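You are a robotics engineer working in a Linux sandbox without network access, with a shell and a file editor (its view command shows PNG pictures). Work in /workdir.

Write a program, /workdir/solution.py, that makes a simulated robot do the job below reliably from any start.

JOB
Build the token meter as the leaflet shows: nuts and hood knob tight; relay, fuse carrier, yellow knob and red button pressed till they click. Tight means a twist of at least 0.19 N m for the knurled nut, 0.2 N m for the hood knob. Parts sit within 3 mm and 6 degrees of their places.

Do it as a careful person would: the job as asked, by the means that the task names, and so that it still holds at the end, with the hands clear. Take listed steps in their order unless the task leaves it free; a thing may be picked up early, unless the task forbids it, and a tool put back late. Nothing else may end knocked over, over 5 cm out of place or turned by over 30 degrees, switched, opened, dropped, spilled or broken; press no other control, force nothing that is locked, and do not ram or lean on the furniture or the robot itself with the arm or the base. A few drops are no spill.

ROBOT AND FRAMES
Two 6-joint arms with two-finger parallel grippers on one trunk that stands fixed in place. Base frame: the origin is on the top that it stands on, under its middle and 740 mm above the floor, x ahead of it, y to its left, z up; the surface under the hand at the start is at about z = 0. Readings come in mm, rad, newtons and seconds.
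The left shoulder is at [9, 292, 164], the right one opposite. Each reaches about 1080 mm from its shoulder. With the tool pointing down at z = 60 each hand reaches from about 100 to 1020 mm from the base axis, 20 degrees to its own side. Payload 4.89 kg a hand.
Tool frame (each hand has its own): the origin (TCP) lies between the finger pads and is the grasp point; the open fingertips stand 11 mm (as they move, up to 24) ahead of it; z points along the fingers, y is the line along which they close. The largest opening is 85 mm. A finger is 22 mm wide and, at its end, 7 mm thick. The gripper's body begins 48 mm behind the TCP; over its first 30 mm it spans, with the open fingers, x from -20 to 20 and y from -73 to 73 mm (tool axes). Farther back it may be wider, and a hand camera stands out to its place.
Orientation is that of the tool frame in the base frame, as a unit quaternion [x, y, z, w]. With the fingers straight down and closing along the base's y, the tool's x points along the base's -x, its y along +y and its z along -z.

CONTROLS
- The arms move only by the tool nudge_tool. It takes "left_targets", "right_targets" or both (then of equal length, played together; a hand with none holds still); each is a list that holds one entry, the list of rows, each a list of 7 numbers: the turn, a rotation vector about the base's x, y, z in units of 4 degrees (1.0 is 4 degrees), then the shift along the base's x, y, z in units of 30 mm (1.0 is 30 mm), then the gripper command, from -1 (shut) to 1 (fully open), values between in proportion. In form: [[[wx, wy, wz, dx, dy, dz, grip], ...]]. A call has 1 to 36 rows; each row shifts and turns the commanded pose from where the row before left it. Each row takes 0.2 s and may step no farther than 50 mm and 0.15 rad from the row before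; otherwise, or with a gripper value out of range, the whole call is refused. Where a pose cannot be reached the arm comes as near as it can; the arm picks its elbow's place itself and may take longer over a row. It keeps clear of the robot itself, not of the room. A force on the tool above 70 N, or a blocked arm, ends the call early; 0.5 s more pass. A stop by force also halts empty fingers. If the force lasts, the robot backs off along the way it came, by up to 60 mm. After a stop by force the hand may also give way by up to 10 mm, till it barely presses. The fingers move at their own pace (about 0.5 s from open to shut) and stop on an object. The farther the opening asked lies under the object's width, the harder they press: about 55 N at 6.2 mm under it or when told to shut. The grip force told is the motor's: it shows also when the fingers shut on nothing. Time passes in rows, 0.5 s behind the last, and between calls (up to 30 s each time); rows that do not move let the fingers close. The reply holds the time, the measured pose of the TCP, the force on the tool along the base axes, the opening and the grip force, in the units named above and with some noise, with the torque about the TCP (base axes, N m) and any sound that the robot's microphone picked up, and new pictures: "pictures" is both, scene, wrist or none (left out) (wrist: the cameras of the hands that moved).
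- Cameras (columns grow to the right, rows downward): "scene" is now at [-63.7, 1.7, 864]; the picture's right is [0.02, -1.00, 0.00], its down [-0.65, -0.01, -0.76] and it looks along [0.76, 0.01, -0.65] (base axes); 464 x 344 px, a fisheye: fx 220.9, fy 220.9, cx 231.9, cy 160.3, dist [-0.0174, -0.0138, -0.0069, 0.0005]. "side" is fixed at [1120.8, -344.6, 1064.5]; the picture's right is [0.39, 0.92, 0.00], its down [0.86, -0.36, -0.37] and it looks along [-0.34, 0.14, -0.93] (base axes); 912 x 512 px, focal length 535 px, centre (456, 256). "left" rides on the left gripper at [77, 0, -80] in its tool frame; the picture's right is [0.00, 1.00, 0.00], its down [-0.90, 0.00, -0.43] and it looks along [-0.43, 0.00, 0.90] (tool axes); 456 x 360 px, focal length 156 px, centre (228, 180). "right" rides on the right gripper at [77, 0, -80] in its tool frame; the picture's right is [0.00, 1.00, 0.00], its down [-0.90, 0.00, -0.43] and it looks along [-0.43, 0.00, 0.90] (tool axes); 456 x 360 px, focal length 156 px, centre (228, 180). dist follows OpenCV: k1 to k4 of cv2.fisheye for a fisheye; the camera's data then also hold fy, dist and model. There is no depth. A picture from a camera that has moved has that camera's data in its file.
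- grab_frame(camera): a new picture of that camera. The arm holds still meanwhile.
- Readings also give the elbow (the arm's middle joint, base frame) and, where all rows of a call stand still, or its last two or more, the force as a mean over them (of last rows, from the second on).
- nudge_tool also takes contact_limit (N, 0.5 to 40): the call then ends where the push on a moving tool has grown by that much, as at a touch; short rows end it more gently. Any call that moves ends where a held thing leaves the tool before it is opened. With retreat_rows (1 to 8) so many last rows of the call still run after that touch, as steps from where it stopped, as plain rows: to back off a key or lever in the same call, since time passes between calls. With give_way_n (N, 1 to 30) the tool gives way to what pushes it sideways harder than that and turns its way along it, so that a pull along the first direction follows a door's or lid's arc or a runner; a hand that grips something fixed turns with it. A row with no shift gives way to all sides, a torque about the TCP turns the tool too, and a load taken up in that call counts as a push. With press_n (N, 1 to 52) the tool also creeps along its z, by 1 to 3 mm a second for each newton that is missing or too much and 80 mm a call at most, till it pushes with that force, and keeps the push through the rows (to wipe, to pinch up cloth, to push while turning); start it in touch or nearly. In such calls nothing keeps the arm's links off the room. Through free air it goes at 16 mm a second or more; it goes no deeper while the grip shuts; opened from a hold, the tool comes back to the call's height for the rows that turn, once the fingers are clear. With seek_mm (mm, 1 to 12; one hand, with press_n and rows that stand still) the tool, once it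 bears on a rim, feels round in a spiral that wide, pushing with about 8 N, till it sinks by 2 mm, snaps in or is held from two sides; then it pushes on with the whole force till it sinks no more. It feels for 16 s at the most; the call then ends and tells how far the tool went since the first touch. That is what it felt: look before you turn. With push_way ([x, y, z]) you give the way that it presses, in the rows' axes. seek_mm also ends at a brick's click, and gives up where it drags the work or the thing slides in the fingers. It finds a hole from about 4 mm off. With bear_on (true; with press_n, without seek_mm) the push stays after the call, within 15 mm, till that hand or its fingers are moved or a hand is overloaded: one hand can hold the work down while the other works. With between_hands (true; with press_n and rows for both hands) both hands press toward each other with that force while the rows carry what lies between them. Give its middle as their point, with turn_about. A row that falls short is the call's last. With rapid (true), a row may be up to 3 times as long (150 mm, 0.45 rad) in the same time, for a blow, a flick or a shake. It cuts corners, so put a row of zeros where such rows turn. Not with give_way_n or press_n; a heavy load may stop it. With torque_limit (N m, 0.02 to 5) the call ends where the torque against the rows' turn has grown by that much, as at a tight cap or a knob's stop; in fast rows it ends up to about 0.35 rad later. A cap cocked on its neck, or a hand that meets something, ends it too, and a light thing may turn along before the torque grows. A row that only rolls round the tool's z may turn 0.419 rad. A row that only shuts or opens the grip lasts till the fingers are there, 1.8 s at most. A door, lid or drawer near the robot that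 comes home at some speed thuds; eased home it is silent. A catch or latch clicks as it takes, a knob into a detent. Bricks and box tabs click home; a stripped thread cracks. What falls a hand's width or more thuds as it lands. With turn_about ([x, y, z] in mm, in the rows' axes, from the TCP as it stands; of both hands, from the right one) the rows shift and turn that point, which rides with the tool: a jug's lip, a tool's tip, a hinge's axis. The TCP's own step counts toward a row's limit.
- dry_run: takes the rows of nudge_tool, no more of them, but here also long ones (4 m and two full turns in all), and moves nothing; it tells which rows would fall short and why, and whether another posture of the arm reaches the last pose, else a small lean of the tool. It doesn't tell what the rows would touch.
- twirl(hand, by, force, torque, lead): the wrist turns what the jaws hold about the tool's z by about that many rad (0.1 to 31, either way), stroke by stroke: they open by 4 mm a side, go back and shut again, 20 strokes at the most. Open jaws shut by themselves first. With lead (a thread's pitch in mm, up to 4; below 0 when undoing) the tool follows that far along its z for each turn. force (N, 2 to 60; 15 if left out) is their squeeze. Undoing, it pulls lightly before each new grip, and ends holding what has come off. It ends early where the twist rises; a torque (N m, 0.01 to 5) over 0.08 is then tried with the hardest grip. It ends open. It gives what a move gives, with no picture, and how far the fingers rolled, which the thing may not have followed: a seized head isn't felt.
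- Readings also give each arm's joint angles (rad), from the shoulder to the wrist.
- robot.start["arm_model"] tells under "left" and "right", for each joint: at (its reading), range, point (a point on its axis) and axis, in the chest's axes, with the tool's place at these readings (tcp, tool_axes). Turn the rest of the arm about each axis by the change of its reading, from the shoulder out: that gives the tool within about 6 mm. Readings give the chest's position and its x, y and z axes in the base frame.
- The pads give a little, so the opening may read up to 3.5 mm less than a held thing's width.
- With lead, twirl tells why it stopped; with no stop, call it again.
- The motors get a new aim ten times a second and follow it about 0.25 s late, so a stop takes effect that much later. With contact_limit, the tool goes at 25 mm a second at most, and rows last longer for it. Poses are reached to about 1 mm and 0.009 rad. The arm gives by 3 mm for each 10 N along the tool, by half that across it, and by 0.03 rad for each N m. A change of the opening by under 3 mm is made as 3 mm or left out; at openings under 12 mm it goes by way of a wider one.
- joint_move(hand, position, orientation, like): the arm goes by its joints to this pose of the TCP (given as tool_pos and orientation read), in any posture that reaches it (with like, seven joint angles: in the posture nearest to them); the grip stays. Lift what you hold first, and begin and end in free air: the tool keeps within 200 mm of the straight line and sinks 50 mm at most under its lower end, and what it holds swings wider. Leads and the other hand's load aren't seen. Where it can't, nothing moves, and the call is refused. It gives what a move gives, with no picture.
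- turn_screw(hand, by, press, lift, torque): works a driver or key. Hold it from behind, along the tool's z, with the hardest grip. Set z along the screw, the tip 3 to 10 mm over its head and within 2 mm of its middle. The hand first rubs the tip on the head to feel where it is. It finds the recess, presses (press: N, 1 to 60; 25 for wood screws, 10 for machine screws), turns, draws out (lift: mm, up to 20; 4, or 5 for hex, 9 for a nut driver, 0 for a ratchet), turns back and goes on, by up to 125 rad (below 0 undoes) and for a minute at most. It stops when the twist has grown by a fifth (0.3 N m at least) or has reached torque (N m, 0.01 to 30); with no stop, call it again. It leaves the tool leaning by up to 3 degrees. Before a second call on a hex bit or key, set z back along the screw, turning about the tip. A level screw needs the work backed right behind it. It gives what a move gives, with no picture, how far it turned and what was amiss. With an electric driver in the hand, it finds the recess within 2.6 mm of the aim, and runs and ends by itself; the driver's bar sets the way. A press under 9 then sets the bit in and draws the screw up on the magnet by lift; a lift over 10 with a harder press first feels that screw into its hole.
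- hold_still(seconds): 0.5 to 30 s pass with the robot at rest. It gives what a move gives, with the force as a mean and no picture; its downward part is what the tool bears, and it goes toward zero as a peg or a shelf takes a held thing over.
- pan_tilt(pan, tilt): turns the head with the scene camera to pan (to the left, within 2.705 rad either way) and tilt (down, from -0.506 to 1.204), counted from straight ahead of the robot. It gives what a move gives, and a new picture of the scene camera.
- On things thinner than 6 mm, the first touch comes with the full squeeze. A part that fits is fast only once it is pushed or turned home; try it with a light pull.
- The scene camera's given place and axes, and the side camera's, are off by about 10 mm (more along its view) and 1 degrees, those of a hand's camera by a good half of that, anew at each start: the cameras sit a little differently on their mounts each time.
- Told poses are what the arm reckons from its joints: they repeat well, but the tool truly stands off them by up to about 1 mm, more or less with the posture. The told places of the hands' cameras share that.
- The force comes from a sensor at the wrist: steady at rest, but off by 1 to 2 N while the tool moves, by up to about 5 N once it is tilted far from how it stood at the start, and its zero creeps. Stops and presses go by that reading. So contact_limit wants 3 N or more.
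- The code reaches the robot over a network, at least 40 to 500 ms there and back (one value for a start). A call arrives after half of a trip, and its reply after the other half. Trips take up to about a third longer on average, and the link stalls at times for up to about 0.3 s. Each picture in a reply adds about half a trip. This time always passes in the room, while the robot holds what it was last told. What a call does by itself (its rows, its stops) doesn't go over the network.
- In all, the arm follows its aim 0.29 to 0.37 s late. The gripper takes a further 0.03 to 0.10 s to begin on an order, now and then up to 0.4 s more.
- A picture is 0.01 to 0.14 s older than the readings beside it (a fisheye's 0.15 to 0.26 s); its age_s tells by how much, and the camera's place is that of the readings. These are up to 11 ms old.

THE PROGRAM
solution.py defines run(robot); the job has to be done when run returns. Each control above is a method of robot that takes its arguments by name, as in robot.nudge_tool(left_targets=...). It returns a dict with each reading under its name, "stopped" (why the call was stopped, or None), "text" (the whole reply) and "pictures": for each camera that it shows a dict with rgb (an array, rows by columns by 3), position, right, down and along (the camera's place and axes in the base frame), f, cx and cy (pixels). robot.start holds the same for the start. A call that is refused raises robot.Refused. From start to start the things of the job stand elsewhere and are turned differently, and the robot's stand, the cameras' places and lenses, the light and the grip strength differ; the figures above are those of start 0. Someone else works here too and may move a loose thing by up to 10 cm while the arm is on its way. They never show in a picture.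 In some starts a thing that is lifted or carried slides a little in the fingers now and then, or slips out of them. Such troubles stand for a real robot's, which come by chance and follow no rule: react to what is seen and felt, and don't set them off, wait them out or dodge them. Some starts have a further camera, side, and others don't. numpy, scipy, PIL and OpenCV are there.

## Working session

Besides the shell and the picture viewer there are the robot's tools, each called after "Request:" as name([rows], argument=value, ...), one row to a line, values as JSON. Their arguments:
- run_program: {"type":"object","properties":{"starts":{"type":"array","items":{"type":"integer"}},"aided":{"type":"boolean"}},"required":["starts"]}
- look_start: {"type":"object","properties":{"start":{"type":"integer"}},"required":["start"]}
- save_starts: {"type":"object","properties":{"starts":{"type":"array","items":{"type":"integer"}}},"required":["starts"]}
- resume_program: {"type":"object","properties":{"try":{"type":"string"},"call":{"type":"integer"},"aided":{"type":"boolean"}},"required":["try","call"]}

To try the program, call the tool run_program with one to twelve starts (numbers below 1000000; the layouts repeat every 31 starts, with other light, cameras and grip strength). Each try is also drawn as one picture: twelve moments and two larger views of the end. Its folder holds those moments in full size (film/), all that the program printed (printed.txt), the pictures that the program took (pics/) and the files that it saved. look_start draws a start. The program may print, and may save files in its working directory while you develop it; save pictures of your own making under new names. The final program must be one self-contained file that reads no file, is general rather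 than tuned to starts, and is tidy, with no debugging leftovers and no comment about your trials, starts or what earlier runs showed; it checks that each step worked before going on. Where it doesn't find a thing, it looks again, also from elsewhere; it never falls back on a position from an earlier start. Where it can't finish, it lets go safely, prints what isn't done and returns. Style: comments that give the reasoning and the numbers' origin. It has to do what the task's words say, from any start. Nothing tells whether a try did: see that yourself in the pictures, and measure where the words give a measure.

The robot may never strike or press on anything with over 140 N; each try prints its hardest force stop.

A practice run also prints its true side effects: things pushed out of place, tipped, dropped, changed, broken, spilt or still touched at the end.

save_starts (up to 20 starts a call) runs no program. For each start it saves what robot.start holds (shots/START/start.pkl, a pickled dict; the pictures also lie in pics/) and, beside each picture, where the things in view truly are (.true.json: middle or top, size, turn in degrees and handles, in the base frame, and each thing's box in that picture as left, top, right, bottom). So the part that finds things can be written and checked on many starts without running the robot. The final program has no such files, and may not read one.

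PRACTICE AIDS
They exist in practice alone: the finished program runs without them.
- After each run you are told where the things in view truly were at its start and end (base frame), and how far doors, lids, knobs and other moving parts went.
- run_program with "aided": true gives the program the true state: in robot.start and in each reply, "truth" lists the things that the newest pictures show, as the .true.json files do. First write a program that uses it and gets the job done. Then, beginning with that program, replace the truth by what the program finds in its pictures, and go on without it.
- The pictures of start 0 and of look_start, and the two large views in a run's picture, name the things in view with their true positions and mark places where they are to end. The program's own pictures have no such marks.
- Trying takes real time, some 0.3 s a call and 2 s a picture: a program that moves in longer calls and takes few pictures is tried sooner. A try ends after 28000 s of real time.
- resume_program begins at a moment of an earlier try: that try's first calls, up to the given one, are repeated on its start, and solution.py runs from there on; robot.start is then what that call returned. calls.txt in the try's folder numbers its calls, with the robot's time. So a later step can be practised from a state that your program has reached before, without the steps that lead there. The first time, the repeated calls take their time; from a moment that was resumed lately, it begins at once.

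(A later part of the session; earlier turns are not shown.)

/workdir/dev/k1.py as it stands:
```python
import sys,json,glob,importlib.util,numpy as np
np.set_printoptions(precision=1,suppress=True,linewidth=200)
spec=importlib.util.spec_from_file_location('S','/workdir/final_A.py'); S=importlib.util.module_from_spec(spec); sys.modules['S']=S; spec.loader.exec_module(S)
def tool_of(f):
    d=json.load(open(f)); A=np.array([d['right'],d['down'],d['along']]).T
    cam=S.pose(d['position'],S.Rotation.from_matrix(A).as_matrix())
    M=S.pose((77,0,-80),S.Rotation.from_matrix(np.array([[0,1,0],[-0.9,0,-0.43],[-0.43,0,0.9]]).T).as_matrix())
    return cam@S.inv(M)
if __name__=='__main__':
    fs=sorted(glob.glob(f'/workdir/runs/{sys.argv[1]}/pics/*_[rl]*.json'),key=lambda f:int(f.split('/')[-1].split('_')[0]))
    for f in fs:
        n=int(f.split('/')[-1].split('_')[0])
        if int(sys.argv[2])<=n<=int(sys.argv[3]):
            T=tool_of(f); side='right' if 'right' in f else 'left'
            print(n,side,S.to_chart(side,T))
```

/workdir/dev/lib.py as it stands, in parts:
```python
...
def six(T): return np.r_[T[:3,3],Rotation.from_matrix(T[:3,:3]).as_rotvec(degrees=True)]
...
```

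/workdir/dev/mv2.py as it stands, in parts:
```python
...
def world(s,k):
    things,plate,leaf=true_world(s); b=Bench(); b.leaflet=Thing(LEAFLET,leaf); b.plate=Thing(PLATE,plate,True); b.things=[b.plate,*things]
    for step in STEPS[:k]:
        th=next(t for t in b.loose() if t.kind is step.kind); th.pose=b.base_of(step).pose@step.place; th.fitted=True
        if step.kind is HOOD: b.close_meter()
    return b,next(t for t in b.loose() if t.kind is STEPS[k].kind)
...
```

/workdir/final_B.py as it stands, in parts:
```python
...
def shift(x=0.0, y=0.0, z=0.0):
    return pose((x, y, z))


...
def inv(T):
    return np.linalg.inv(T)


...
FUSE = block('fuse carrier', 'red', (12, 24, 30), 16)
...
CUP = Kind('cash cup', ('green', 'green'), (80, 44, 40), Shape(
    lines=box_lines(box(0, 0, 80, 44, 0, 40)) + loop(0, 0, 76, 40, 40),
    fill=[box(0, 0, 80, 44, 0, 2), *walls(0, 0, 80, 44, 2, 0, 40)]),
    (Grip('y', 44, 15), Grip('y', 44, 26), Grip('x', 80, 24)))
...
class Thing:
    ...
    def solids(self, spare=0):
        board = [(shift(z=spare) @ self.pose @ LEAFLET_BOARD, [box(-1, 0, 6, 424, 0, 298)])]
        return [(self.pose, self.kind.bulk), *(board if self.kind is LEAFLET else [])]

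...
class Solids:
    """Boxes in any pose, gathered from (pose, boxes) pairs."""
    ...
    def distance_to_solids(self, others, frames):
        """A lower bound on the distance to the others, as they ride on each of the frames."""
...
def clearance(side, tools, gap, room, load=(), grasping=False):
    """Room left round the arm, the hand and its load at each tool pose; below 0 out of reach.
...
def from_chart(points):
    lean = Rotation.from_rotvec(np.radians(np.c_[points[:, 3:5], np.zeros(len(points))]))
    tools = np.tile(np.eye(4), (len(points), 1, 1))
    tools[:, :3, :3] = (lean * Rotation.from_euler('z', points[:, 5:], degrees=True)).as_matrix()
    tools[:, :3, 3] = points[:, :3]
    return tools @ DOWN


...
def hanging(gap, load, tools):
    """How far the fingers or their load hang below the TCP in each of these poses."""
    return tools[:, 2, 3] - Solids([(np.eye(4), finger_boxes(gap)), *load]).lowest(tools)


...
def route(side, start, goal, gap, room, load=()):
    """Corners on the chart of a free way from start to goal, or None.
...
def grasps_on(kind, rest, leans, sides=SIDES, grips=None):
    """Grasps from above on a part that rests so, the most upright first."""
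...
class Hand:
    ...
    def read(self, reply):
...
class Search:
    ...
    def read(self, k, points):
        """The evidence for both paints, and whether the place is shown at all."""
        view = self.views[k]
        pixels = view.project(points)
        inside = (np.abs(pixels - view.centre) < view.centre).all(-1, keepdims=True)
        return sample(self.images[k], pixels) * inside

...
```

```bash
cd /workdir; sed -n '662,680p' runs/031_start152/calls.txt; ls runs/036_start152 runs/036_start152/pics; grep -c "def run" solution.py; python3 dev/k1.py 031_start152 713 733
```

```text
662 1976.2 s nudge_tool
663 1978.2 s nudge_tool
664 1979.3 s nudge_tool
665 1984.2 s nudge_tool
666 1985.8 s nudge_tool
667 1987.6 s nudge_tool
668 1995.1 s nudge_tool
669 1996.7 s nudge_tool
670 2000.2 s nudge_tool
671 2007.8 s nudge_tool
672 2009.3 s nudge_tool
673 2010.7 s nudge_tool
674 2012.2 s nudge_tool
675 2014.8 s nudge_tool
676 2017.7 s nudge_tool
677 2021.1 s nudge_tool
678 2025.6 s nudge_tool
679 2033.1 s nudge_tool
680 2041.4 s nudge_tool
runs/036_start152:
calls.txt
film
film.png
pics
printed.txt
solution.py

runs/036_start152/pics:
729_right.json
729_right.png
2
713 right [ 804.  -306.9   87.4   -0.4    0.2   54.7]
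716 right [ 765.5 -359.8   76.6   -0.4    0.2   54.7]
720 right [ 765.6 -359.8   37.1    0.1    0.    54.2]
724 right [826.1 -85.4  70.8  -0.9   0.1  90.7]
732 right [ 829.  -148.3  179.8   -0.3    0.     0.5]
733 right [ 785.2 -136.2  119.8   -0.2   -0.    90.3]
```

Request:
resume_program(try="031_start152", call=677)

```text
start 152: the program ran to its end; ended at 2023 s after 0 calls; force stops 0; side effects: none; picture: runs/037_start152/film.png
truly, at the start (base frame, mm): timer board middle [789.0, -486.0, 13.0], turned -75.0 degrees; transformer middle [976.0, -313.0, 16.0], turned -96.0 degrees; token track middle [916.0, -456.0, 12.0], turned -105.0 degrees; gauge rail middle [888.0, -328.0, 6.0], turned -142.0 degrees; round magnet middle [856.0, 27.0, 9.0], turned 132.0 degrees; track cover middle [948.0, -65.0, 9.0], turned -127.0 degrees; cash cup middle [766.0, -361.0, 20.0], turned -126.0 degrees; meter hood middle [704.0, 233.0, 41.0], turned 35.0 degrees; relay middle [679.0, -357.0, 10.0], turned -5.0 degrees; fuse carrier middle [658.0, -282.0, 6.0], turned 17.0 degrees; knurled nut middle [944.0, -167.0, 8.0], turned -112.0 degrees; knurled nut middle [929.0, 181.0, 8.0], turned 4.0 degrees; hood knob middle [810.0, 57.0, 9.0], turned 113.0 degrees; minutes knob middle [670.0, -467.0, 9.0], turned -138.0 degrees; return button middle [997.0, 259.0, 9.0], turned -65.0 degrees; meter leaflet middle [507.0, -241.0, 133.0], turned 88.0 degrees
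truly, at the end (base frame, mm): timer board middle [744.0, -219.0, 29.0], turned 90.0 degrees; transformer middle [827.0, -239.0, 24.0], turned -90.0 degrees; token track middle [747.0, -94.0, 20.0], turned 90.0 degrees; gauge rail middle [759.0, -101.0, 25.0], turned -90.0 degrees; round magnet middle [739.0, -83.0, 22.0], turned -141.0 degrees; track cover middle [746.0, -95.0, 41.0], turned -90.0 degrees; cash cup middle [766.0, -361.0, 20.0], turned -126.0 degrees; meter hood middle [704.0, 233.0, 41.0], turned 35.0 degrees; relay middle [827.0, -195.0, 24.0], turned 91.0 degrees; fuse carrier middle [827.0, -158.0, 23.0], turned -90.0 degrees; knurled nut middle [755.0, -135.0, 43.0], turned -46.0 degrees; knurled nut middle [738.0, -55.0, 43.0], turned 103.0 degrees; hood knob middle [810.0, 57.0, 9.0], turned 113.0 degrees; return button middle [997.0, 259.0, 9.0], turned -65.0 degrees; meter back plate middle [785.0, -150.0, 42.0], turned 90.0 degrees; meter leaflet middle [507.0, -241.0, 133.0], turned 88.0 degrees
[ 830.1  -148.7   159.3    -0.      0.23    0.34] [-0.7  0.1  0.1] 85.1 [] None
```

```bash
cd /workdir/dev; export OMP_NUM_THREADS=1 OPENBLAS_NUM_THREADS=1; cat > cw.py <<'EOF'
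from mv2 import *
b,th=world(152,10); print(six(b.plate.pose),six(th.pose))
g=grasps_on(CUP,np.eye(4),(0,),['right'],CUP.grips[:1])[0]; load=[(inv(g.tool),CUP.bulk)]
A=from_chart(np.array([[765.3,-359.9,56.6,0,0,54.3]]))[0]; B=from_chart(np.array([[826.2,-86.3,62.4,0,0,90.9]]))[0]
room=b.room(th); r=route('right',A,B,44,room,load)
fuse=next(t for t in b.things if t.kind is FUSE); F=Solids(fuse.solids()); L=Solids(load)
for p in r:
    T=from_chart(np.array([p])); print(np.round(p[[0,1,2,5]]),'foot',(T[:,2,3]-hanging(44,load,T)).round(),'clear',clearance('right',T,44,room,load).round(1),'fuse',F.distance_to_solids(L,T).round(1),'slid16',F.distance_to_solids(L,shift(z=-16)@T).round(1))
EOF
python3 cw.py; cd ..; grep -h "slide" runs/02[4-7]*/log.txt | awk '{print}' | python3 -c "
import sys,re,numpy as np
for l in sys.stdin:
    v=[float(x) for x in re.findall(r'-?\d+\.?\d*',l.split('slide')[1])]; w,m=v[0],np.array(v[1:])
    s=m[11:14].max()
    if s<0.4*w or m.max()>1.3*s+2: print(int(m.argmax())-12,round(m.max()/w,2),end=' | ')
"
```

```text
[ 785. -150.    0.    0.    0.   90.] [ 766. -361.    0.   -0.   -0. -126.]
[ 765. -360.   57.   54.] foot [20.] clear [19.5] fuse [151.6] slid16 [151.6]
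[ 765. -360.   57.   54.] foot [20.] clear [20.] fuse [151.6] slid16 [151.6]
[ 765. -360.   57.   54.] foot [20.] clear [20.] fuse [151.6] slid16 [151.6]
[ 786. -354.   57.   57.] foot [20.] clear [20.] fuse [144.5] slid16 [144.5]
[ 802. -338.   57.   60.] foot [20.] clear [20.] fuse [128.4] slid16 [128.4]
[ 818. -338.   57.   61.] foot [20.] clear [20.] fuse [128.3] slid16 [128.3]
[ 834. -338.   57.   62.] foot [20.] clear [20.] fuse [128.4] slid16 [128.4]
[ 850. -338.   57.   64.] foot [20.] clear [20.] fuse [128.4] slid16 [128.4]
[ 866. -338.   57.   65.] foot [20.] clear [20.] fuse [128.4] slid16 [128.4]
[ 882. -322.   57.   67.] foot [20.] clear [18.1] fuse [112.8] slid16 [112.8]
[ 898. -306.   57.   68.] foot [20.] clear [20.] fuse [105.] slid16 [105.]
[ 898. -290.   57.   69.] foot [20.] clear [19.6] fuse [91.6] slid16 [91.6]
[ 898. -274.   57.   70.] foot [20.] clear [15.6] fuse [79.] slid16 [79.]
[ 914. -258.   57.   72.] foot [20.] clear [20.] fuse [80.6] slid16 [80.6]
[ 914. -242.   57.   73.] foot [20.] clear [20.] fuse [72.6] slid16 [72.6]
[ 914. -226.   69.   74.] foot [32.] clear [20.3] fuse [66.9] slid16 [66.9]
[ 898. -210.   69.   76.] foot [32.] clear [24.2] fuse [46.6] slid16 [46.6]
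[ 898. -194.   69.   77.] foot [32.] clear [24.3] fuse [42.2] slid16 [42.2]
[ 898. -178.   69.   78.] foot [32.] clear [24.4] fuse [38.6] slid16 [38.6]
[ 898. -162.   81.   80.] foot [44.] clear [21.7] fuse [36.2] slid16 [35.7]
[ 882. -146.   81.   82.] foot [44.] clear [15.] fuse [18.9] slid16 [18.]
[ 882. -130.   81.   83.] foot [44.] clear [17.6] fuse [17.6] slid16 [16.5]
[ 882. -114.   69.   84.] foot [32.] clear [17.] fuse [17.] slid16 [17.]
[866. -98.  69.  86.] foot [32.] clear [15.7] fuse [15.7] slid16 [15.7]
[850. -98.  69.  88.] foot [32.] clear [14.4] fuse [14.4] slid16 [14.4]
[834. -82.  69.  90.] foot [32.] clear [13.2] fuse [30.] slid16 [30.]
[826. -86.  69.  91.] foot [32.] clear [11.6] fuse [25.5] slid16 [25.5]
[826. -86.  69.  91.] foot [32.] clear [11.6] fuse [25.5] slid16 [25.5]
[826. -86.  62.  91.] foot [25.] clear [11.2] fuse [25.5] slid16 [25.5]
2 0.77 | 2 0.33 | -2 0.6 | -2 0.5 | -2 0.56 | -2 0.65 | -4 0.69 | -4 0.61 | -6 0.27 | -1 0.37 | -1 0.38 | -2 0.57 | -11 0.41 | -2 0.74 | 4 0.55 | 2 0.72 | 
```

```bash
cd /workdir && cp final_B.py solution.py && cmp solution.py runs/031_start152/solution.py && echo same; ls runs | tail -15; wc -l solution.py; python3 -c "import ast;ast.parse(open('solution.py').read());print('ok')"
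```

```text
same
031_start155
031_start156
031_start157
031_start158
031_start159
031_start160
031_start161
031_start162
031_start163
032_start152
033_start152
034_start152
035_start152
036_start152
037_start152
2145 solution.py
ok
```

```bash
cd /workdir && cat src/m8_job.py
```

```text
# ---------------------------------------------------------------- the job

PARKED = {'left': shift(500, 450, 380) @ DOWN, 'right': shift(560, -600, 340) @ DOWN}
CAMERA = shift(77, 0, -80)
# Points over which each hand takes a picture, so that every part shows in two or more.
STATIONS = {'right': ((680, -240), (860, -230), (860, -540), (650, -560)),
            'left': ((650, 170), (860, 240))}
OFFSETS = np.mgrid[-3:3.1:0.25, -3:3.1:0.25].reshape(2, -1).T   # where a seat may truly be
SQUEEZE = 12.0   # an opening this far under a part's width gives the full grip
TIGHT = 0.28     # N m; the job asks for 0.19 and 0.2, and the sensor is good to about 0.03
# The rolls between which the fingers work a nut. Beyond them they would strike the cover's handle.
STROKE = (-66, 34)
PATIENCE = 8     # failures in a row after which a part is given up


def overlooks(point, heights, headings=(0, 40, -40, 180), leans=(0, 10, 20, 30, 40)):
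    """Tool poses from which the camera sees the point from that high over it, clear of the pads."""
    for height, lean, heading in itertools.product(heights, leans, headings):
        back = height * math.tan(math.radians(7 + lean))
        yield (shift(*point) @ turn('z', heading) @ shift(-back, 0, height) @ turn('y', -lean)
               @ DOWN @ inv(CAMERA))


def nearest_first(point):
    return SIDES[::-1] if point[1] > 60 else SIDES


def close_looks(tool):
    """Tool poses from which the camera sees what lies between the fingers of that pose."""
    return (tool @ shift(-aside, 0, -back) for back in (50, 75, 100, 140)
            for aside in (65, 40, 20, 0))


def is_seated(thing, step, place):
    """Whether a loose part stands in its seat already, as when it was let go there."""
    offsets = (change(place @ turn('z', yaw), thing.pose) for yaw in thing.kind.turns)
    return any(math.hypot(*off[:2]) < 2.5 and off[2] < step.engaged
               and np.linalg.norm(off[3:]) < (5 if thing.kind.size[0] > 30 else 14)
               for off in offsets)


def take_as_upside_down(hand, thing):
    """Corrects the belief about a part whose two ends look alike, held or not."""
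    thing.pose = turned_over(thing.kind, thing.pose)
    hand.load = [(turned_over(thing.kind, held), boxes) for held, boxes in hand.load]


class Job:
    def __init__(self, robot):
        self.hands = {side: Hand(robot, side) for side in SIDES}
        self.bench = Bench()
        self.to_do = list(STEPS)
        self.surveys = 0
        self.misses = []   # the tool poses of the grasps that failed since the last good one

    def use(self, side):
        """That hand, once the other one is out of its way."""
        for other in self.hands.values():
            if other.side != side and apart(other.aim, PARKED[other.side])[0] > 5:
                other.travel(PARKED[other.side], self.bench.room())
        return self.hands[side]

    # ------------------------------------------------------------ looking

    def overlook(self, point, *poses, sides=None):
        """A picture of the point from the first of these overlooks for which a hand has room."""
        for side in sides or nearest_first(point):
            tools = np.array(list(overlooks(point, *poses)))
            tools = tools[clearance(side, tools, 85, self.bench.room()) > 4 * CLEAR]
            if len(tools):
                hand = self.use(side)
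                hand.opening = 85.0
                return [hand.look(tools, self.bench.room())]
        return []

    def surround(self, point, height, sides=None):
        """Pictures of the point from its left and its right."""
        return [view for way in (1, -1) for view in self.overlook(
            point[:2] - (0, 40 * way), [height], way * np.array((90, 60, 30, 0)), sides=sides)]

    def inspect(self, thing):
        """Close, slanting pictures of a part from as many sides as can be reached."""
        point, views = thing.middle(), []
        heights = (75 + max(thing.kind.size)) * np.array((1, 1.3, 1.7))
        for side in nearest_first(point):
            for heading in (0, 90, 180, -90) if len(views) < 3 else ():
                views += self.overlook(point, heights, heading + np.array((0, 30, -30)),
                                       (25, 40, 10), sides=[side])
        for view in views: keep('inspect', view, kind=thing.kind.name, pose=thing.pose)  #D
        return views

    def prepare(self):
        """Calibrates the cameras and finds the leaflet, the plate and the parts."""
        bench, views = self.bench, []
        for hand in self.hands.values():
            pair = [View(hand)]
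            hand.opening = 40.0
            hand.rise(max(400 - hand.tool[2, 3], 0), 30, pictures='wrist')
            pair.append(View(hand))
            calibrate_on_fingers(hand, pair)
            views += pair
        self.find_leaflet(views)
        self.find_parts()
        self.locate_meter()

    def find_leaflet(self, views):
        leaflet = Thing(LEAFLET, np.eye(4))
        # The plate and the hood side by side look a little like it, so an early match must be good.
        for height, enough in ((440, 1.8), (500, 1.7), (560, 1.4)):
            for point in ((560, -240), (700, -420), (700, -60)):
                views = views + self.overlook(point, [height], sides=['right'])
            score, leaflet.pose = self.bench.find(leaflet, views, ((330, 800), AREA[1]), [shift()])
            if score > enough * SURE:
                self.bench.leaflet = leaflet
                return
        raise Trouble('the leaflet, which the arms must keep clear of, was not found')

    def survey(self):
        """Pictures of the whole mat, from other places than the last time."""
        height, dx, dy = ((325, 0, 0), (250, 40, 130), (250, -40, -130))[self.surveys % 3]
        self.surveys += 1
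        views = [view for side, points in STATIONS.items() for x, y in points
                 for view in self.overlook((x + dx, y + dy), [height], sides=[side])]
        for view in views: keep('survey', view)  #D
        return views

    def find_parts(self):
        """Finds the plate and the parts. While one of them is doubtful, it adds more pictures."""
        bench, views = self.bench, []
        for enough in (1.3 * SURE, 1.15 * SURE, 0):
            views += self.survey()
            if bench.take_stock([PLATE, *(step.kind for step in STEPS)], views) > enough:
                break
        bench.plate = next((thing for thing in bench.things if thing.kind is PLATE), None)
        if not bench.plate:
            raise Trouble('the back plate was not found')
        bench.plate.fitted, bench.plate.lost = True, False

    def locate_meter(self):
        """Measures the meter from all sides, and searches for it if it has been moved."""
        bench = self.bench
        for _ in range(3):
            at = bench.plate.pose[:3, 3]
            views = (self.overlook(at, [260], sides=['right']) + self.surround(at, 200, ['right'])
                     + self.overlook(at, [220], (150, -150), sides=['right']))
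            for view in views: keep('plate', view, kind=PLATE.name, pose=bench.plate.pose)  #D
            if (bench.measure_meter(views, (6, 4, 3, 2, 1.5))
                    and bench.measure_meter(views, camera=1)):
                return
            bench.find_meter(views)
        raise Trouble('the back plate is not to be found')

    def sight(self, thing):
        """Pictures of a part that stands as it did, where it was or nearby. Else it is lost."""
        bench, at = self.bench, thing.pose[:3, 3]
        views = self.overlook(at[:2], [260])
        for view in views: keep('high', view, kind=thing.kind.name, pose=thing.pose)  #D
        thing.lost = not (views and (bench.recognise(thing, views)
                                     or bench.recognise(thing, views + self.surround(at, 200))))
        return views

    def check_round(self, thing, views):
        """Looks for the neighbours that are gone from their places; they may be in the way now."""
        for other in self.bench.missing(views[0]) if views else ():
            if other is not thing:
                note('MISSING', other.kind.name)  #D
                self.sight(other)

    def locate(self, kind):
        """Finds a loose part of that kind. Returns it and the pictures that show it."""
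        bench = self.bench
        if not any(thing.kind is kind for thing in bench.loose()):
            bench.things.append(Thing(kind, bench.plate.pose, lost=True))
        thing = next(thing for thing in bench.loose() if thing.kind is kind)
        views = [] if thing.lost else self.sight(thing)
        if thing.lost:
            return thing, self.hunt(thing)
        self.check_round(thing, views)
        return thing, views

    def hunt(self, thing):
        """Looks for a part that may lie any way up: round where it was, then all over the mat."""
        bench, was, at = self.bench, thing.pose, thing.middle()
        thing.lost, height = True, 200 + 0.6 * max(thing.kind.size)
        best = (0.0, was, [])
        # A part in a shadow scores low. That will do once the rest of the mat shows no better.
        for area, enough in ((around(at, 250), 1.2), (AREA, 1.0), (AREA, 0.85)):
            views = (self.survey() if area is AREA
                     else self.overlook(at[:2], [height + 50]) + self.surround(at, height))
            for view in views: keep('around', view, kind=thing.kind.name, pose=thing.pose)  #D
            self.check_round(thing, views)
            for point in itertools.islice(bench.traces(thing, views, area), 3) if views else ():
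                thing.pose = shift(*(point - at)) @ was
                close = self.inspect(thing)
                note('trace', point, len(close)); dump(self, 'hunt', thing=bench.things.index(thing), point=point)  #D
                if close:
                    found = (*bench.identify(thing, close, point), close)
                    best = max(best, found, key=lambda match: match[0])
                # Another part of its colour may come near this score.
                if best[0] > 1.4 * SURE:
                    break
            if best[0] > enough * SURE:
                thing.pose, thing.lost = best[1], False
                return best[2]
            thing.pose = was
        raise Trouble(f'the {thing.kind.name} was not found')

    # ------------------------------------------------------------ handling

    def take(self, thing, grasp, views):
        """Closes the fingers on the part. Returns a picture of it as it is gripped."""
        hand, bench, kind = self.use(grasp.side), self.bench, thing.kind
        # From close by one side will do, unless the part's height and slant are unknown too.
        on_mat = lies_flat(kind, thing.pose)
        views = [] if on_mat else list(views)
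        hand.opening = 85.0
        looks = [*close_looks(thing.pose @ grasp.tool), *overlooks(thing.middle(), (170, 220))]
        views.append(hand.look(looks, bench.room()))
        keep('close', views[-1], kind=kind.name, pose=thing.pose)  #D
        reaches = (9, 6, 4, 3, 2, 1.5) if on_mat else (3, 2)
        T, share = bench.refine(thing, thing.pose, views, reaches)
        note('close', change(thing.pose, T), share)  #D
        if share < 0.25:
            raise Trouble(f'the {kind.name} is not where it was seen')
        way = way_up(T @ grasp.tool)
        above = shift(*(40 * way)) @ T @ grasp.tool
        # Wider fingers hide less of the part, but on the meter there is no room for them.
        hand.grip(grasp.gap + 20 * on_mat)
        hand.travel(above, bench.room(), pictures='wrist')
        keep('above', View(hand), kind=kind.name, pose=T)  #D
        thing.pose, share = bench.refine(thing, T, [*views, View(hand)], (3, 2, 1.5, 1.5))
        note('above', change(T, thing.pose), share)  #D
        goal = thing.pose @ grasp.tool
        hand.opening = grasp.gap
        hand.settle(shift(*(40 * way)) @ goal)
        if hand.lower(goal[2, 3], 5, way) and hand.tool[2, 3] > goal[2, 3] + grasp.slack:
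            raise Trouble(f'the fingers met something over the {kind.name}')
        hand.grip(grasp.width - SQUEEZE, pictures='wrist')
        # The opening reads true to 0.4 mm; a round part may be gripped a little off its middle.
        closed, under = hand.gap, 0.4 + 0.03 * grasp.width
        if not (-under < closed - grasp.width < 2.5 if on_mat else abs(closed - grasp.width) < 5):
            hand.grip(grasp.gap)
            raise Trouble(f'the fingers closed to {closed} mm on the {kind.name}')
        # The pads square and centre the part across their faces.
        held = inv(grasp.tool)
        held[[0, 2], 3] = (inv(hand.tool) @ thing.pose)[[0, 2], 3]
        hand.load, hand.clicked, thing.lost = [(held, kind.bulk)], False, not on_mat
        keep('gripped', View(hand), kind=kind.name, pose=hand.tool @ held)  #D
        return View(hand)

    def lift(self, hand, thing):
        """Lifts the part off the mat, or clear of the meter's rods."""
        T = hand.tool @ hand.load[0][0]
        height = 20 if lies_flat(thing.kind, thing.pose) else 92 - extent(thing.kind, T)[0][2]
        # The heaviest part weighs under 4 N. More means that it is caught on something.
        if hand.rise(max(height, 10), 5, contact_limit=8):
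            thing.pose = hand.tool @ hand.load[0][0]
            self.release(hand)
            raise Trouble(f'the {thing.kind.name} is stuck')

    def set_down(self, hand, thing, spot):
        """Carries the part to that pose on the mat and lets go once it stands."""
        goal = spot @ inv(hand.load[0][0])
        hand.travel(shift(z=22) @ goal, self.bench.room(thing))
        hand.lower(goal[2, 3] - 10, 4)
        note('set down', hand.tool[2, 3] - goal[2, 3])  #D
        # If it touches too early or too late, it is not held as was thought.
        thing.lost |= abs(hand.tool[2, 3] - goal[2, 3]) > 2.5 or not lies_flat(thing.kind, spot)
        thing.pose = spot
        self.release(hand)

    def release(self, hand, play=7):
        """Opens by that much and takes the fingers straight up, out of the way."""
        hand.load = []
        hand.grip(hand.gap + play)
        hand.rise(max(40, 95 - hand.tool[2, 3]), 5)

    def seat(self, hand, thing, step, goal):
        """Lowers the part into its seat. Where it bears on the rim, it tries again a little aside.

        The measured place is good to about 1 mm, and the tightest seats have 0.5 mm of play. Each
        miss rules out the places round it, and the likeliest place left is tried next. A touch
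        below the rim means that the part has met the bevel round the seat.
        """
        chance, touches = np.exp(-(OFFSETS ** 2).sum(1) / 3), np.zeros((0, 3))
        near = np.linalg.norm(OFFSETS[:, None] - OFFSETS, axis=-1) < 0.7
        for k in range(12 if step.kind is HOOD else 30):
            dips = touches[:, 2].max(initial=0) - touches[:, 2]
            beside = np.linalg.norm(OFFSETS[:, None] - touches[:, :2], axis=-1) < 1.5
            offset = OFFSETS[(near @ (chance * (1 + 4 * beside[:, dips > 1.2].any(1)))).argmax()]
            hand.settle(shift(*offset, step.entry + 3) @ goal, 5)
            hand.lower(goal[2, 3] - 4)
            touches = np.vstack([touches, (hand.tool - goal)[:3, 3]])
            note('lowered', k, touches[-1])  #D
            if touches[-1, 2] < step.engaged:
                return
            for tried, left in ((touches[-1, :2], 0.1), (offset, 0.6)):
                chance[np.linalg.norm(OFFSETS - tried, axis=1) < 0.7] *= left
            hand.rise(step.entry + 3 - touches[-1, 2], 3)
        raise Trouble(f'the {step.kind.name} does not go into its seat')

    def click_in(self, hand, thing, goal):
        """Presses the part till it clicks, and lets go."""
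        kind, home = thing.kind, goal[2, 3]
        # The right way up, a block is a tight fit. Upside down it drops in, and never clicks.
        loose = hand.press(45, home + 1.5) < 13 and kind in BLOCKS
        hand.press(18 if loose else 45, home - 3)
        # The click may come 2 mm short of home.
        if hand.clicked and hand.tool[2, 3] > home + 0.5 and hand.force[2] < 40:
            hand.rise(-3, 1)
        hand.ease_off()
        note('pressed', (hand.tool - goal)[:3, 3], loose, hand.clicked)  #D
        if hand.clicked or not loose:
            self.release(hand)
        if not hand.clicked and not loose:
            # It slid in the pads. The shut fingertips can push harder.
            top = pose(apply(thing.pose, (0, 0, kind.size[2] + fingertip(0))), goal[:3, :3])
            hand.grip(0)
            hand.settle(shift(z=18) @ top)
            hand.lower(top[2, 3] - 3)
            hand.press(50, top[2, 3] - 3)
            hand.ease_off()
            note('tip pressed', (hand.tool - top)[:3, 3], hand.clicked)  #D
            hand.rise(30)
        if not hand.clicked:
            if kind in BLOCKS:
                take_as_upside_down(hand, thing)
            raise Trouble(f'the {kind.name} does not click')

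    def screw_down(self, hand, thing, goal):
        """Turns the part down its thread of 1 mm pitch, stroke by stroke, till it is tight."""
        kind = thing.kind
        width, left = kind.grips[0].width, hand.tool[2, 3] - goal[2, 3]
        hand.load = []
        hand.grip(width + 4)
        # From here on the fingers turn about the thread's axis, wherever they held the part.
        on_axis = (thing.pose @ tool_for(kind.grips[0], 0, 0))[:3, 3]
        hand.settle(shift(z=left) @ pose(on_axis, goal[:3, :3]))
        centre = shift(z=-left) @ hand.aim
        for stroke in range(34):
            # The fingers stay high enough for their links to pass over the return rod.
            first, last = (shift(z=max(left, 2.5)) @ centre @ turn('z', a) for a in STROKE)
            hand.swing(first, width + 4, 20)
            idle = hand.twist
            # A light push starts the thread. Slow strokes near its end keep the stop gentle.
            snug = hand.swing(shift(z=-2 * (stroke < 4)) @ last, width - SQUEEZE,
                              14 if left > 0.7 else 6, torque_limit=0.12)
            left -= apart(first, hand.tool)[1] / 360
            note('stroke', apart(first, hand.tool)[1], snug, left, hand.twist - idle)  #D
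            if hand.gap < width - 4.5:
                raise Trouble(f'the {kind.name} is no longer between the fingers')
            # The rest goes in small steps, and the twist is read at rest after each.
            while snug and apart(hand.aim, last)[1] > 4:
                hand.move(hand.aim @ turn('z', 3))
                note('twist', apart(first, hand.tool)[1], hand.twist - idle)  #D
                snug = hand.twist - idle > 0.05
                if hand.twist - idle > TIGHT:
                    self.release(hand, 4)
                    if left > 2.5:
                        raise Trouble(f'the {kind.name} jams before the end of its thread')
                    return
        self.release(hand, 4)
        raise Trouble(f'the {kind.name} does not get tight')

    def insert(self, thing, step, end, gripped):
        """Brings the held part over its place and into its seat. Returns its pose when home."""
        hand, bench, kind = gripped.hand, self.bench, thing.kind
        base, held = bench.base_of(step), hand.load[0][0]
        place = inv(base.pose) @ end
        view = hand.look((shift(z=step.entry + z) @ end @ inv(held) for z in range(12, 120, 8)),
                         bench.room(thing))
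        keep('held', view, kind=kind.name, pose=view.tool @ held)  #D
        thing.pose = view.tool @ held
        if has_slid(gripped, view, kind.shape, held):
            raise Trouble(f'the {kind.name} has slid in the fingers')
        # The hood hides the whole plate, but its pegs guide it from 3 mm off.
        if kind is not HOOD and not bench.measure_meter([view]):
            raise Trouble('the meter is not where it was')
        if base is not bench.plate:
            bench.measure_part(base, view)
        self.seat(hand, thing, step, base.pose @ place @ inv(held))
        return base.pose @ place

    def finish(self, hand, thing, step, end):
        """Makes the seated part fast, lets go, and looks whether it sits in its place."""
        bench, goal = self.bench, end @ inv(hand.load[0][0])
        thing.pose = end
        if step.finish == 'screw':
            self.screw_down(hand, thing, goal)
        elif step.finish == 'click':
            try:
                self.click_in(hand, thing, goal)
            finally:
                thing.fitted = hand.clicked
        else:
            self.release(hand)
        # A click or a tight thread is proof enough.
        thing.fitted = step.finish != 'set'
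        hand.opening = 85.0
        view = hand.look([*close_looks(goal), *overlooks(thing.middle(), (170, 220))], bench.room())
        keep('fitted', view, kind=thing.kind.name, pose=thing.pose, plate=bench.plate.pose)  #D
        if not bench.measure_part(thing, view) and not thing.fitted:
            raise Trouble(f'the {thing.kind.name} does not sit in its place')
        thing.fitted = True

    # ------------------------------------------------------------ step by step

    def plan(self, thing, fits):
        """The next transfer.

        Only if there is no other may the elbow pass the leaflet more closely, or a grasp that
        has failed be tried again.
        """
        # On the open mat a single miss is chance, and no fault of the grasp.
        chance = len(self.misses) < 2 and lies_flat(thing.kind, thing.pose)
        for avoid, spare in itertools.product(([] if chance else self.misses, []), (0, -5)):
            room = self.bench.room(thing, spare=spare)
            for option in Transfers(thing, fits, room, avoid).options():
                return option
        raise Trouble(f'no hand can bring the {thing.kind.name} to its place')

    def transfer(self, thing, step, grasp, end, home, views):
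        """Takes the part home, or to a spot on the mat. If it will not go home, it is put back."""
        hand = self.hands[grasp.side]
        gripped = self.take(thing, grasp, views)
        self.lift(hand, thing)
        if not home:
            return self.set_down(hand, thing, end)
        try:
            self.finish(hand, thing, step, self.insert(thing, step, end, gripped))
        except Trouble as trouble:
            if hand.load and not isinstance(trouble, Slipped):
                note('putting back', trouble)  #D
                self.lift(hand, thing)
                self.set_down(hand, thing, gripped.tool @ hand.load[0][0])
            raise

    def advance(self, thing, views, step, only_fetch):
        """Moves the part once: to a better spot on the mat, or home. Returns whether it is done."""
        bench = self.bench
        if step.kind is HOOD and lies_flat(HOOD, thing.pose):
            # Once in the hand, the hood hides the meter.
            self.locate_meter()
        place = bench.base_of(step).pose @ step.place
        fits = list(fitting_choices(step.kind, place, bench.room(*bench.things)))
        if not fits:
            raise Trouble(f'no hand reaches the place of the {step.kind.name}')
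        if step.finish != 'set' and is_seated(thing, step, place):
            note('SEATED', change(place, thing.pose))  #D
            grasp, end = fits[0]
            thing.pose = shift(z=(thing.pose - end)[2, 3]) @ end
            self.finish(self.take(thing, grasp, views).hand, thing, step, end)
            return True
        grasp, end, home = self.plan(thing, fits)
        note('plan', thing.kind.name, grasp.side, round(math.degrees(math.acos(min(1, -(thing.pose @ grasp.tool)[2, 2])))), grasp.width, home, grasp.play, six(thing.pose), six(end))  #D
        if not (home and only_fetch):
            self.misses.append(thing.pose @ grasp.tool)
            self.transfer(thing, step, grasp, end, home, views)
            self.misses = []
        return home

    def do(self, step, only_fetch=False):
        """Repeats till the part is home. After any trouble it looks afresh at meter and part."""
        in_a_row = 0
        for _ in range(30):
            thing = None
            try:
                if in_a_row and step.kind is not HOOD:
                    self.locate_meter()
                thing, views = self.locate(step.kind)
                if self.advance(thing, views, step, only_fetch):
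                    return
                in_a_row = 0
            except Trouble as trouble:
                print(f'{step.kind.name}: {trouble}')
                note('TROUBLE', trouble)  #D
                for hand in self.hands.values():
                    if hand.load:
                        thing.pose = hand.tool @ hand.load[0][0]
                self.let_go()
                if thing and thing.fitted:
                    return
                if thing:
                    thing.lost = True
                in_a_row += 1
                if in_a_row == PATIENCE:
                    break
        raise Trouble(f'the {step.kind.name} could not be fitted')

    def let_go(self):
        """Puts down what a hand still holds, right there, and lifts a low or hemmed-in hand."""
        for hand in self.hands.values():
            with contextlib.suppress(Trouble):
                if hand.load and hand.gap > hand.opening + 2:
                    hand.lower(20, 4)
                    self.release(hand)
            hand.load = []
            with contextlib.suppress(Trouble):
                # A part that has slipped is still taken to hang between the fingers.
                if hand.tool[2, 3] < 120 or not hand.way_to(PARKED[hand.side], self.bench.room()):
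                    hand.back_off()

    def build(self):
        if 'STATE' in globals(): restore(self); self.prepare = lambda: None  #D
        self.prepare()
        while self.to_do:
            note('STEP', len(STEPS) - len(self.to_do), self.to_do[0].kind.name); dump(self)  #D
            if self.to_do[0].kind is HOOD:
                # The hood would bar the way to parts that lie far behind the meter.
                for step in self.to_do[1:]:
                    self.do(step, only_fetch=True)
            self.do(self.to_do[0])
            if self.to_do.pop(0).kind is HOOD:
                self.bench.close_meter()

    def withdraw(self):
        self.let_go()
        for side in SIDES:
            with contextlib.suppress(Trouble):
                self.use(side)


def run(robot):
    robot = Spy(robot)  #D
    job = Job(robot)
    try:
        job.build()
        print('The token meter is built.')
    except (Trouble, robot.Refused) as trouble:
        note(traceback.format_exc())  #D
        print(f'Stopped: {trouble}. Not fitted:', ', '.join(step.kind.name for step in job.to_do))
    job.withdraw()
```

```bash
cd /workdir && cat src/m7_bench.py
```

```text
# ---------------------------------------------------------------- what stands where

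SURE = 0.9   # a match this good is the part; see Bench.match
# Yaws that the colours alone hardly tell apart; the edges do.
LIKE_TURNS = {**dict.fromkeys(BLOCKS, (0, 90)), COVER: (0, -12, 12, -24, 24),
              **dict.fromkeys((LEAFLET, PLATE, BOARD, TRACK, HOOD), (0, 180))}


def as_seen(view, step, T):
    """The pose that looks to the view as T would look to its camera moved by that step."""
    return view.camera @ inv(nudged(view.camera, step)) @ T


def calibrate_on_fingers(hand, views):
    """Finds how the camera sits on the hand from where it sees the pads."""
    def fit(mount, spread, reaches):
        hand.mount = mount
        step, share = align(lambda x: [(view, pad_edges(view.gap), as_seen(view, x, view.tool), ())
                                       for view in views], spread, reaches)
        return share, nudged(mount, step)

    starts = itertools.product(range(-12, 13, 4), range(-12, 13, 4), range(-18, 19, 9))
    rough = max((fit(shift(*start), (8, 8, 12, 0.1, 0.1, 0.1), (6, 4, 2)) for start in starts),
                key=lambda found: found[0])
    share, hand.mount = fit(rough[1], (8, 8, 12, 0.6, 0.6, 0.6), (2, 1.5, 1.5))
    note('mount', hand.side, six(hand.mount), share)  #D


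def around(point, reach=170):
    return [(at - reach, at + reach) for at in point[:2]]


class Bench:
    """The leaflet, the plate and the parts, as they were last seen."""

    def __init__(self):
        self.leaflet = self.plate = None
        self.things = []

    def fitted(self):
        return [thing for thing in self.things if thing.fitted]

    def loose(self):
        return [thing for thing in self.things if not thing.fitted]

    def base_of(self, step):
        return next(thing for thing in self.fitted() if thing.kind is step.base)

    def room(self, *without, spare=0):
        """All that the arms keep clear of. Till the leaflet is found it may be anywhere."""
        leaflet = (self.leaflet.solids(spare) if self.leaflet
                   else [(np.eye(4), [box(700, 0, 740, 1600, 0, 275)])])
        return Solids([(np.eye(4), FURNITURE), *leaflet,
                       *(solid for t in self.things if t not in without for solid in t.solids())])

    def screens(self, view, thing, T):
        """What may hide the thing, if it stood in the pose T."""
        near = [t for t in self.things if t is not thing
                and apart(t.pose, T)[0] < 60 + max(t.kind.size) + max(thing.kind.size)]
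        return [(view.tool, view.fingers), *((t.pose, t.kind.shape) for t in near)]

    def refine(self, thing, T, views, reaches):
        """Fits the thing's edges, starting from T. Returns its pose and the share of them found."""
        frame, rest = stance(thing.kind, T)
        if lies_flat(thing.kind, T):
            frame, spread = flat(*frame[:2, 3], yaw_of(frame)), (5, 5, 0.1, 0.01, 0.01, 5)
        else:
            spread = (5, 5, 4, 12, 12, 12)
        screens = [self.screens(view, thing, T) for view in views]
        step, share = align(lambda x: [(view, thing.kind.shape, nudged(frame, x) @ rest, hiding)
                                       for view, hiding in zip(views, screens)], spread, reaches)
        return nudged(frame, step) @ rest, share

    def search(self, thing, views):
        """A search by colour in which the other things cannot be taken for this one."""
        others = [t for t in self.things if t is not thing]
        backdrop = [t for t in others if thing.lost and t.kind is not thing.kind]
        blanked = [t for t in (*others, self.leaflet) if t and t not in backdrop]
        return Search(thing.kind, views, blanked, backdrop)

    def match(self, thing, T, search):
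        """How well colours and edges agree with a pose near T, and that pose.

        The contrast counts twice and the share of edges once. Shadows and other things seldom
        pass 0.8, while the part itself gives about 1.5.
        """
        # The colours place a large thing less exactly than a small one.
        wide = (20, 14, 9) if thing.kind is LEAFLET else ()
        T, share = self.refine(thing, T, search.views, (*wide, 5, 3, 2, 1.5))
        return 2 * search.contrast(T)[0] + share, T

    def find(self, thing, views, area, ways):
        """The best match in the area for a thing that rests in one of these ways."""
        search, found = self.search(thing, views), [(0.0, thing.pose)]
        for T in search.level_poses(area, ways):
            frame, rest = stance(thing.kind, T)
            for yaw in LIKE_TURNS.get(thing.kind, (0,)):
                found.append(self.match(thing, frame @ turn('z', yaw) @ rest, search))
        note('find', thing.kind.name, sorted(round(f[0], 2) for f in found)[::-1][:4], six(max(found, key=lambda match: match[0])[1]))  #D
        return max(found, key=lambda match: match[0])

    def take_stock(self, kinds, views):
        """Finds these parts anew, the large ones first. Returns the score of the worst match.

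        Parts of one colour pass for each other at a low score, so the good matches choose first.
        """
        self.things, worst = [], np.inf
        missing = sorted(kinds, key=lambda kind: -np.prod(kind.size))
        for enough in (1.4 * SURE, 0.7 * SURE):
            for kind in list(missing):
                thing = Thing(kind, np.eye(4))
                ways = [rests(kind)[k] for k in ((2, 0) if kind in BLOCKS else (0,))]
                score, thing.pose = self.find(thing, views, AREA, ways)
                if score > enough:
                    thing.lost, worst = score < SURE, min(worst, score)
                    self.things.append(thing)
                    missing.remove(kind)
        return 0.0 if missing else worst

    def recognise(self, thing, views):
        """Finds a loose part that stands as it did, where it was or nearby."""
        score, T = self.match(thing, thing.pose, self.search(thing, views))
        note('recognise', thing.kind.name, score, change(thing.pose, T))  #D
        # The hood's long edges still match well after a shift along them.
        if score < (2 if thing.kind is HOOD else 1.3) * SURE:
            other = self.find(thing, views, around(T[:3, 3]), [stance(thing.kind, T)[1]])
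            if other[0] > score + 0.2:
                score, T = other
        if score > SURE:
            thing.pose = T
        return score > SURE

    def traces(self, thing, views, area):
        """Points at which a lost part may be: on the mat or on other things, and likely nearby."""
        size, room, at = thing.kind.size, self.room(thing), thing.middle()

        def chance(points):
            support = np.minimum(room.distance_to_points(points), points[:, 2])
            away = np.linalg.norm((points - at)[:, :2], axis=1)
            return (support < min(size) + 6) / (1 + (away / 200) ** 2)

        return self.search(thing, views).leads(area, np.arange(4, 100, 8) + size[2] / 4, chance)

    def judge(self, thing, T, search):
        """Like match, but it tells one way up from another, whose outline may be much the same.

        Edges count against a pose if they cross what should be plain faces. So does reaching
        into the mat, while lying flat on it is a little likelier than any slant.
        """
        kind, views = thing.kind, search.views
        score, T = self.match(thing, self.refine(thing, T, views, (7, 5, 3))[0], search)
        stray, own = sum(view.stray_edges(kind.shape, T, self.screens(view, thing, T))
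                         for view in views)
        sunk = max(-1.5 - apply(T, kind.shape.edges(np.zeros(3), 2)[0])[:, 2].min(), 0)
        DETAIL.append((score - stray / (own + 20) - 0.05 * sunk + 0.04 * lies_flat(kind, T), T, score, stray / (own + 20), search.contrast(T)[0], sunk))  #D
        return score - stray / (own + 20) - 0.05 * sunk + 0.04 * lies_flat(kind, T), T

    def hole_shade(self, thing, T, views):
        """How much darker a knob's hole, or the inside of the cup, is than the face round it.

        A plain face stays under 0.25 and an opening passes 0.4, so an end that no view shows counts
        as 0.33.
        """
        circle, shades = np.array([turn('z', angle)[:3, 0] for angle in range(0, 360, 15)]), []
        rings = 1.8 * circle, 6.5 * circle
        if thing.kind is CUP:
            rim = np.array((39, 21, 0))
            T, rings = turned_over(CUP, T), (12 * circle, np.clip(50 * circle, -rim, rim))
        for view in views:
            facing = unit(apply(inv(T), view.camera[:3, 3]))[2] < -0.4
            if facing and view.shows(T[None, :3, 3], self.screens(view, thing, T)).all():
                middle, face = (sample(view.rgb, view.project(apply(T, ring))).mean(-1)
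                                for ring in rings)
                shades.append(1 - (np.quantile(middle, 0.25) + 10) / (np.median(face) + 10))
        note('hole', np.array(shades))  #D
        return np.mean(shades or 0.33)

    def identify(self, thing, views, point):
        """Finds from close views how a lost part lies round the point. Returns score and pose."""
        kind, search, starts = thing.kind, self.search(thing, views), []
        rough = sorted(search.free_poses(point), key=lambda match: -match[0])
        for T in [T for contrast, T in rough[:30] if contrast > rough[0][0] - 0.15]:
            frame, rest = stance(kind, unrolled(kind, T))
            starts.append(T)
            if frame[2, 3] < 7 and frame[2, 2] > 0.9:
                starts.append(flat(*apply(T, (0, 0, kind.size[2] / 2))[:2], yaw_of(frame)) @ rest)
        score, T = max((self.judge(thing, unrolled(kind, T), search) for T in starts),
                       key=lambda match: match[0])
        # Where the two ends look alike, the part is taken to point as it did.
        if kind in (*BLOCKS, MAGNET, RAIL) and T[:3, 2] @ thing.pose[:3, 2] < 0:
            T = turned_over(kind, T)
        if kind in (*KNOBS, CUP):
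            T = max(T, turned_over(kind, T), key=lambda end: self.hole_shade(thing, end, views))
        note('identify', kind.name, score, six(stance(kind, unrolled(kind, T))[0]), stance(kind, unrolled(kind, T))[1][2, :3])  #D
        return score, unrolled(kind, T)

    def missing(self, view):
        """The loose parts that are not where this view should show them."""
        for thing in self.loose():
            T, size = thing.pose, max(thing.kind.size)
            outline = apply(T, thing.kind.shape.edges(np.zeros(3), 5)[0])
            # A large part that was moved still covers some of its old place, so it must score more.
            if (not thing.lost and apart(view.camera, T)[0] < 350 + size
                    and view.shows(outline, self.screens(view, thing, T)).mean() > 0.5
                    and self.match(thing, T, self.search(thing, [view]))[0] < SURE + size / 600):
                yield thing

    def close_meter(self):
        """What is under the hood can be forgotten."""
        self.things = [t for t in self.things if t.kind in (PLATE, HOOD) or not t.fitted]

    def move_meter(self, motion):
        for thing in self.fitted():
            thing.pose = motion @ thing.pose

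    def measure_meter(self, views, reaches=(4, 2.5, 1.5, 1.5), camera=1e-3):
        """Fits the plate with all that is on it as one body. Returns whether it is there.

        The arm's reckoning is off by up to 1 mm, differently in each posture, so the meter is
        measured anew from where the hand is to work. With views from several sides the camera's
        place on the hand is corrected as well.
        """
        guides = [(view, t, self.screens(view, t, t.pose)) for view in views
                  for t in self.fitted() if t.kind in (PLATE, HOOD)]
        plate = self.plate.pose

        def motion(x):
            return plate @ flat(*x[6:9], x[9] - plate[2, 3]) @ inv(plate)

        x, share = align(lambda x: [(view, t.kind.shape, as_seen(view, x[:6], motion(x) @ t.pose),
                                     hiding) for view, t, hiding in guides],
                         np.r_[camera * np.array((2, 2, 2, 0.4, 0.4, 0.4)), 2, 2, 1, 0.15], reaches)
        note('meter', x if camera > 0.1 else x[6:], share)  #D
        if share > 0.38:
            self.move_meter(motion(x))
            views[0].hand.mount = nudged(views[0].hand.mount, x[:6])
        return share > 0.38

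    def measure_part(self, thing, view):
        """Fits one part of the meter by itself. Returns whether it is in its place."""
        T, screens = thing.pose, self.screens(view, thing, thing.pose)
        x, share = align(lambda x: [(view, thing.kind.shape, T @ flat(*x), screens)],
                         (2, 2, 2), (4, 3, 2, 1.5, 1.5))
        note('part', thing.kind.name, x, share)  #D
        there = share > 0.25 and math.hypot(*x[:2]) < 3.5
        if there:
            thing.pose = T @ flat(*x)
        return there

    def find_meter(self, views):
        """Searches for the meter round where it was, by its hood if that is on."""
        guide = [t for t in self.fitted() if t.kind in (PLATE, HOOD)][-1]
        everything, self.things = self.things, self.loose()
        height = guide.pose[2, 3]
        T = self.find(guide, views, around(guide.pose[:3, 3], 250), [shift(z=height)])[1]
        self.things, motion = everything, flat(*T[:2, 3], yaw_of(T), height) @ inv(guide.pose)
        self.move_meter(motion)
        if not self.measure_meter(views, (9, 6, 4, 3, 2, 1.5)):
            self.move_meter(inv(motion))
```

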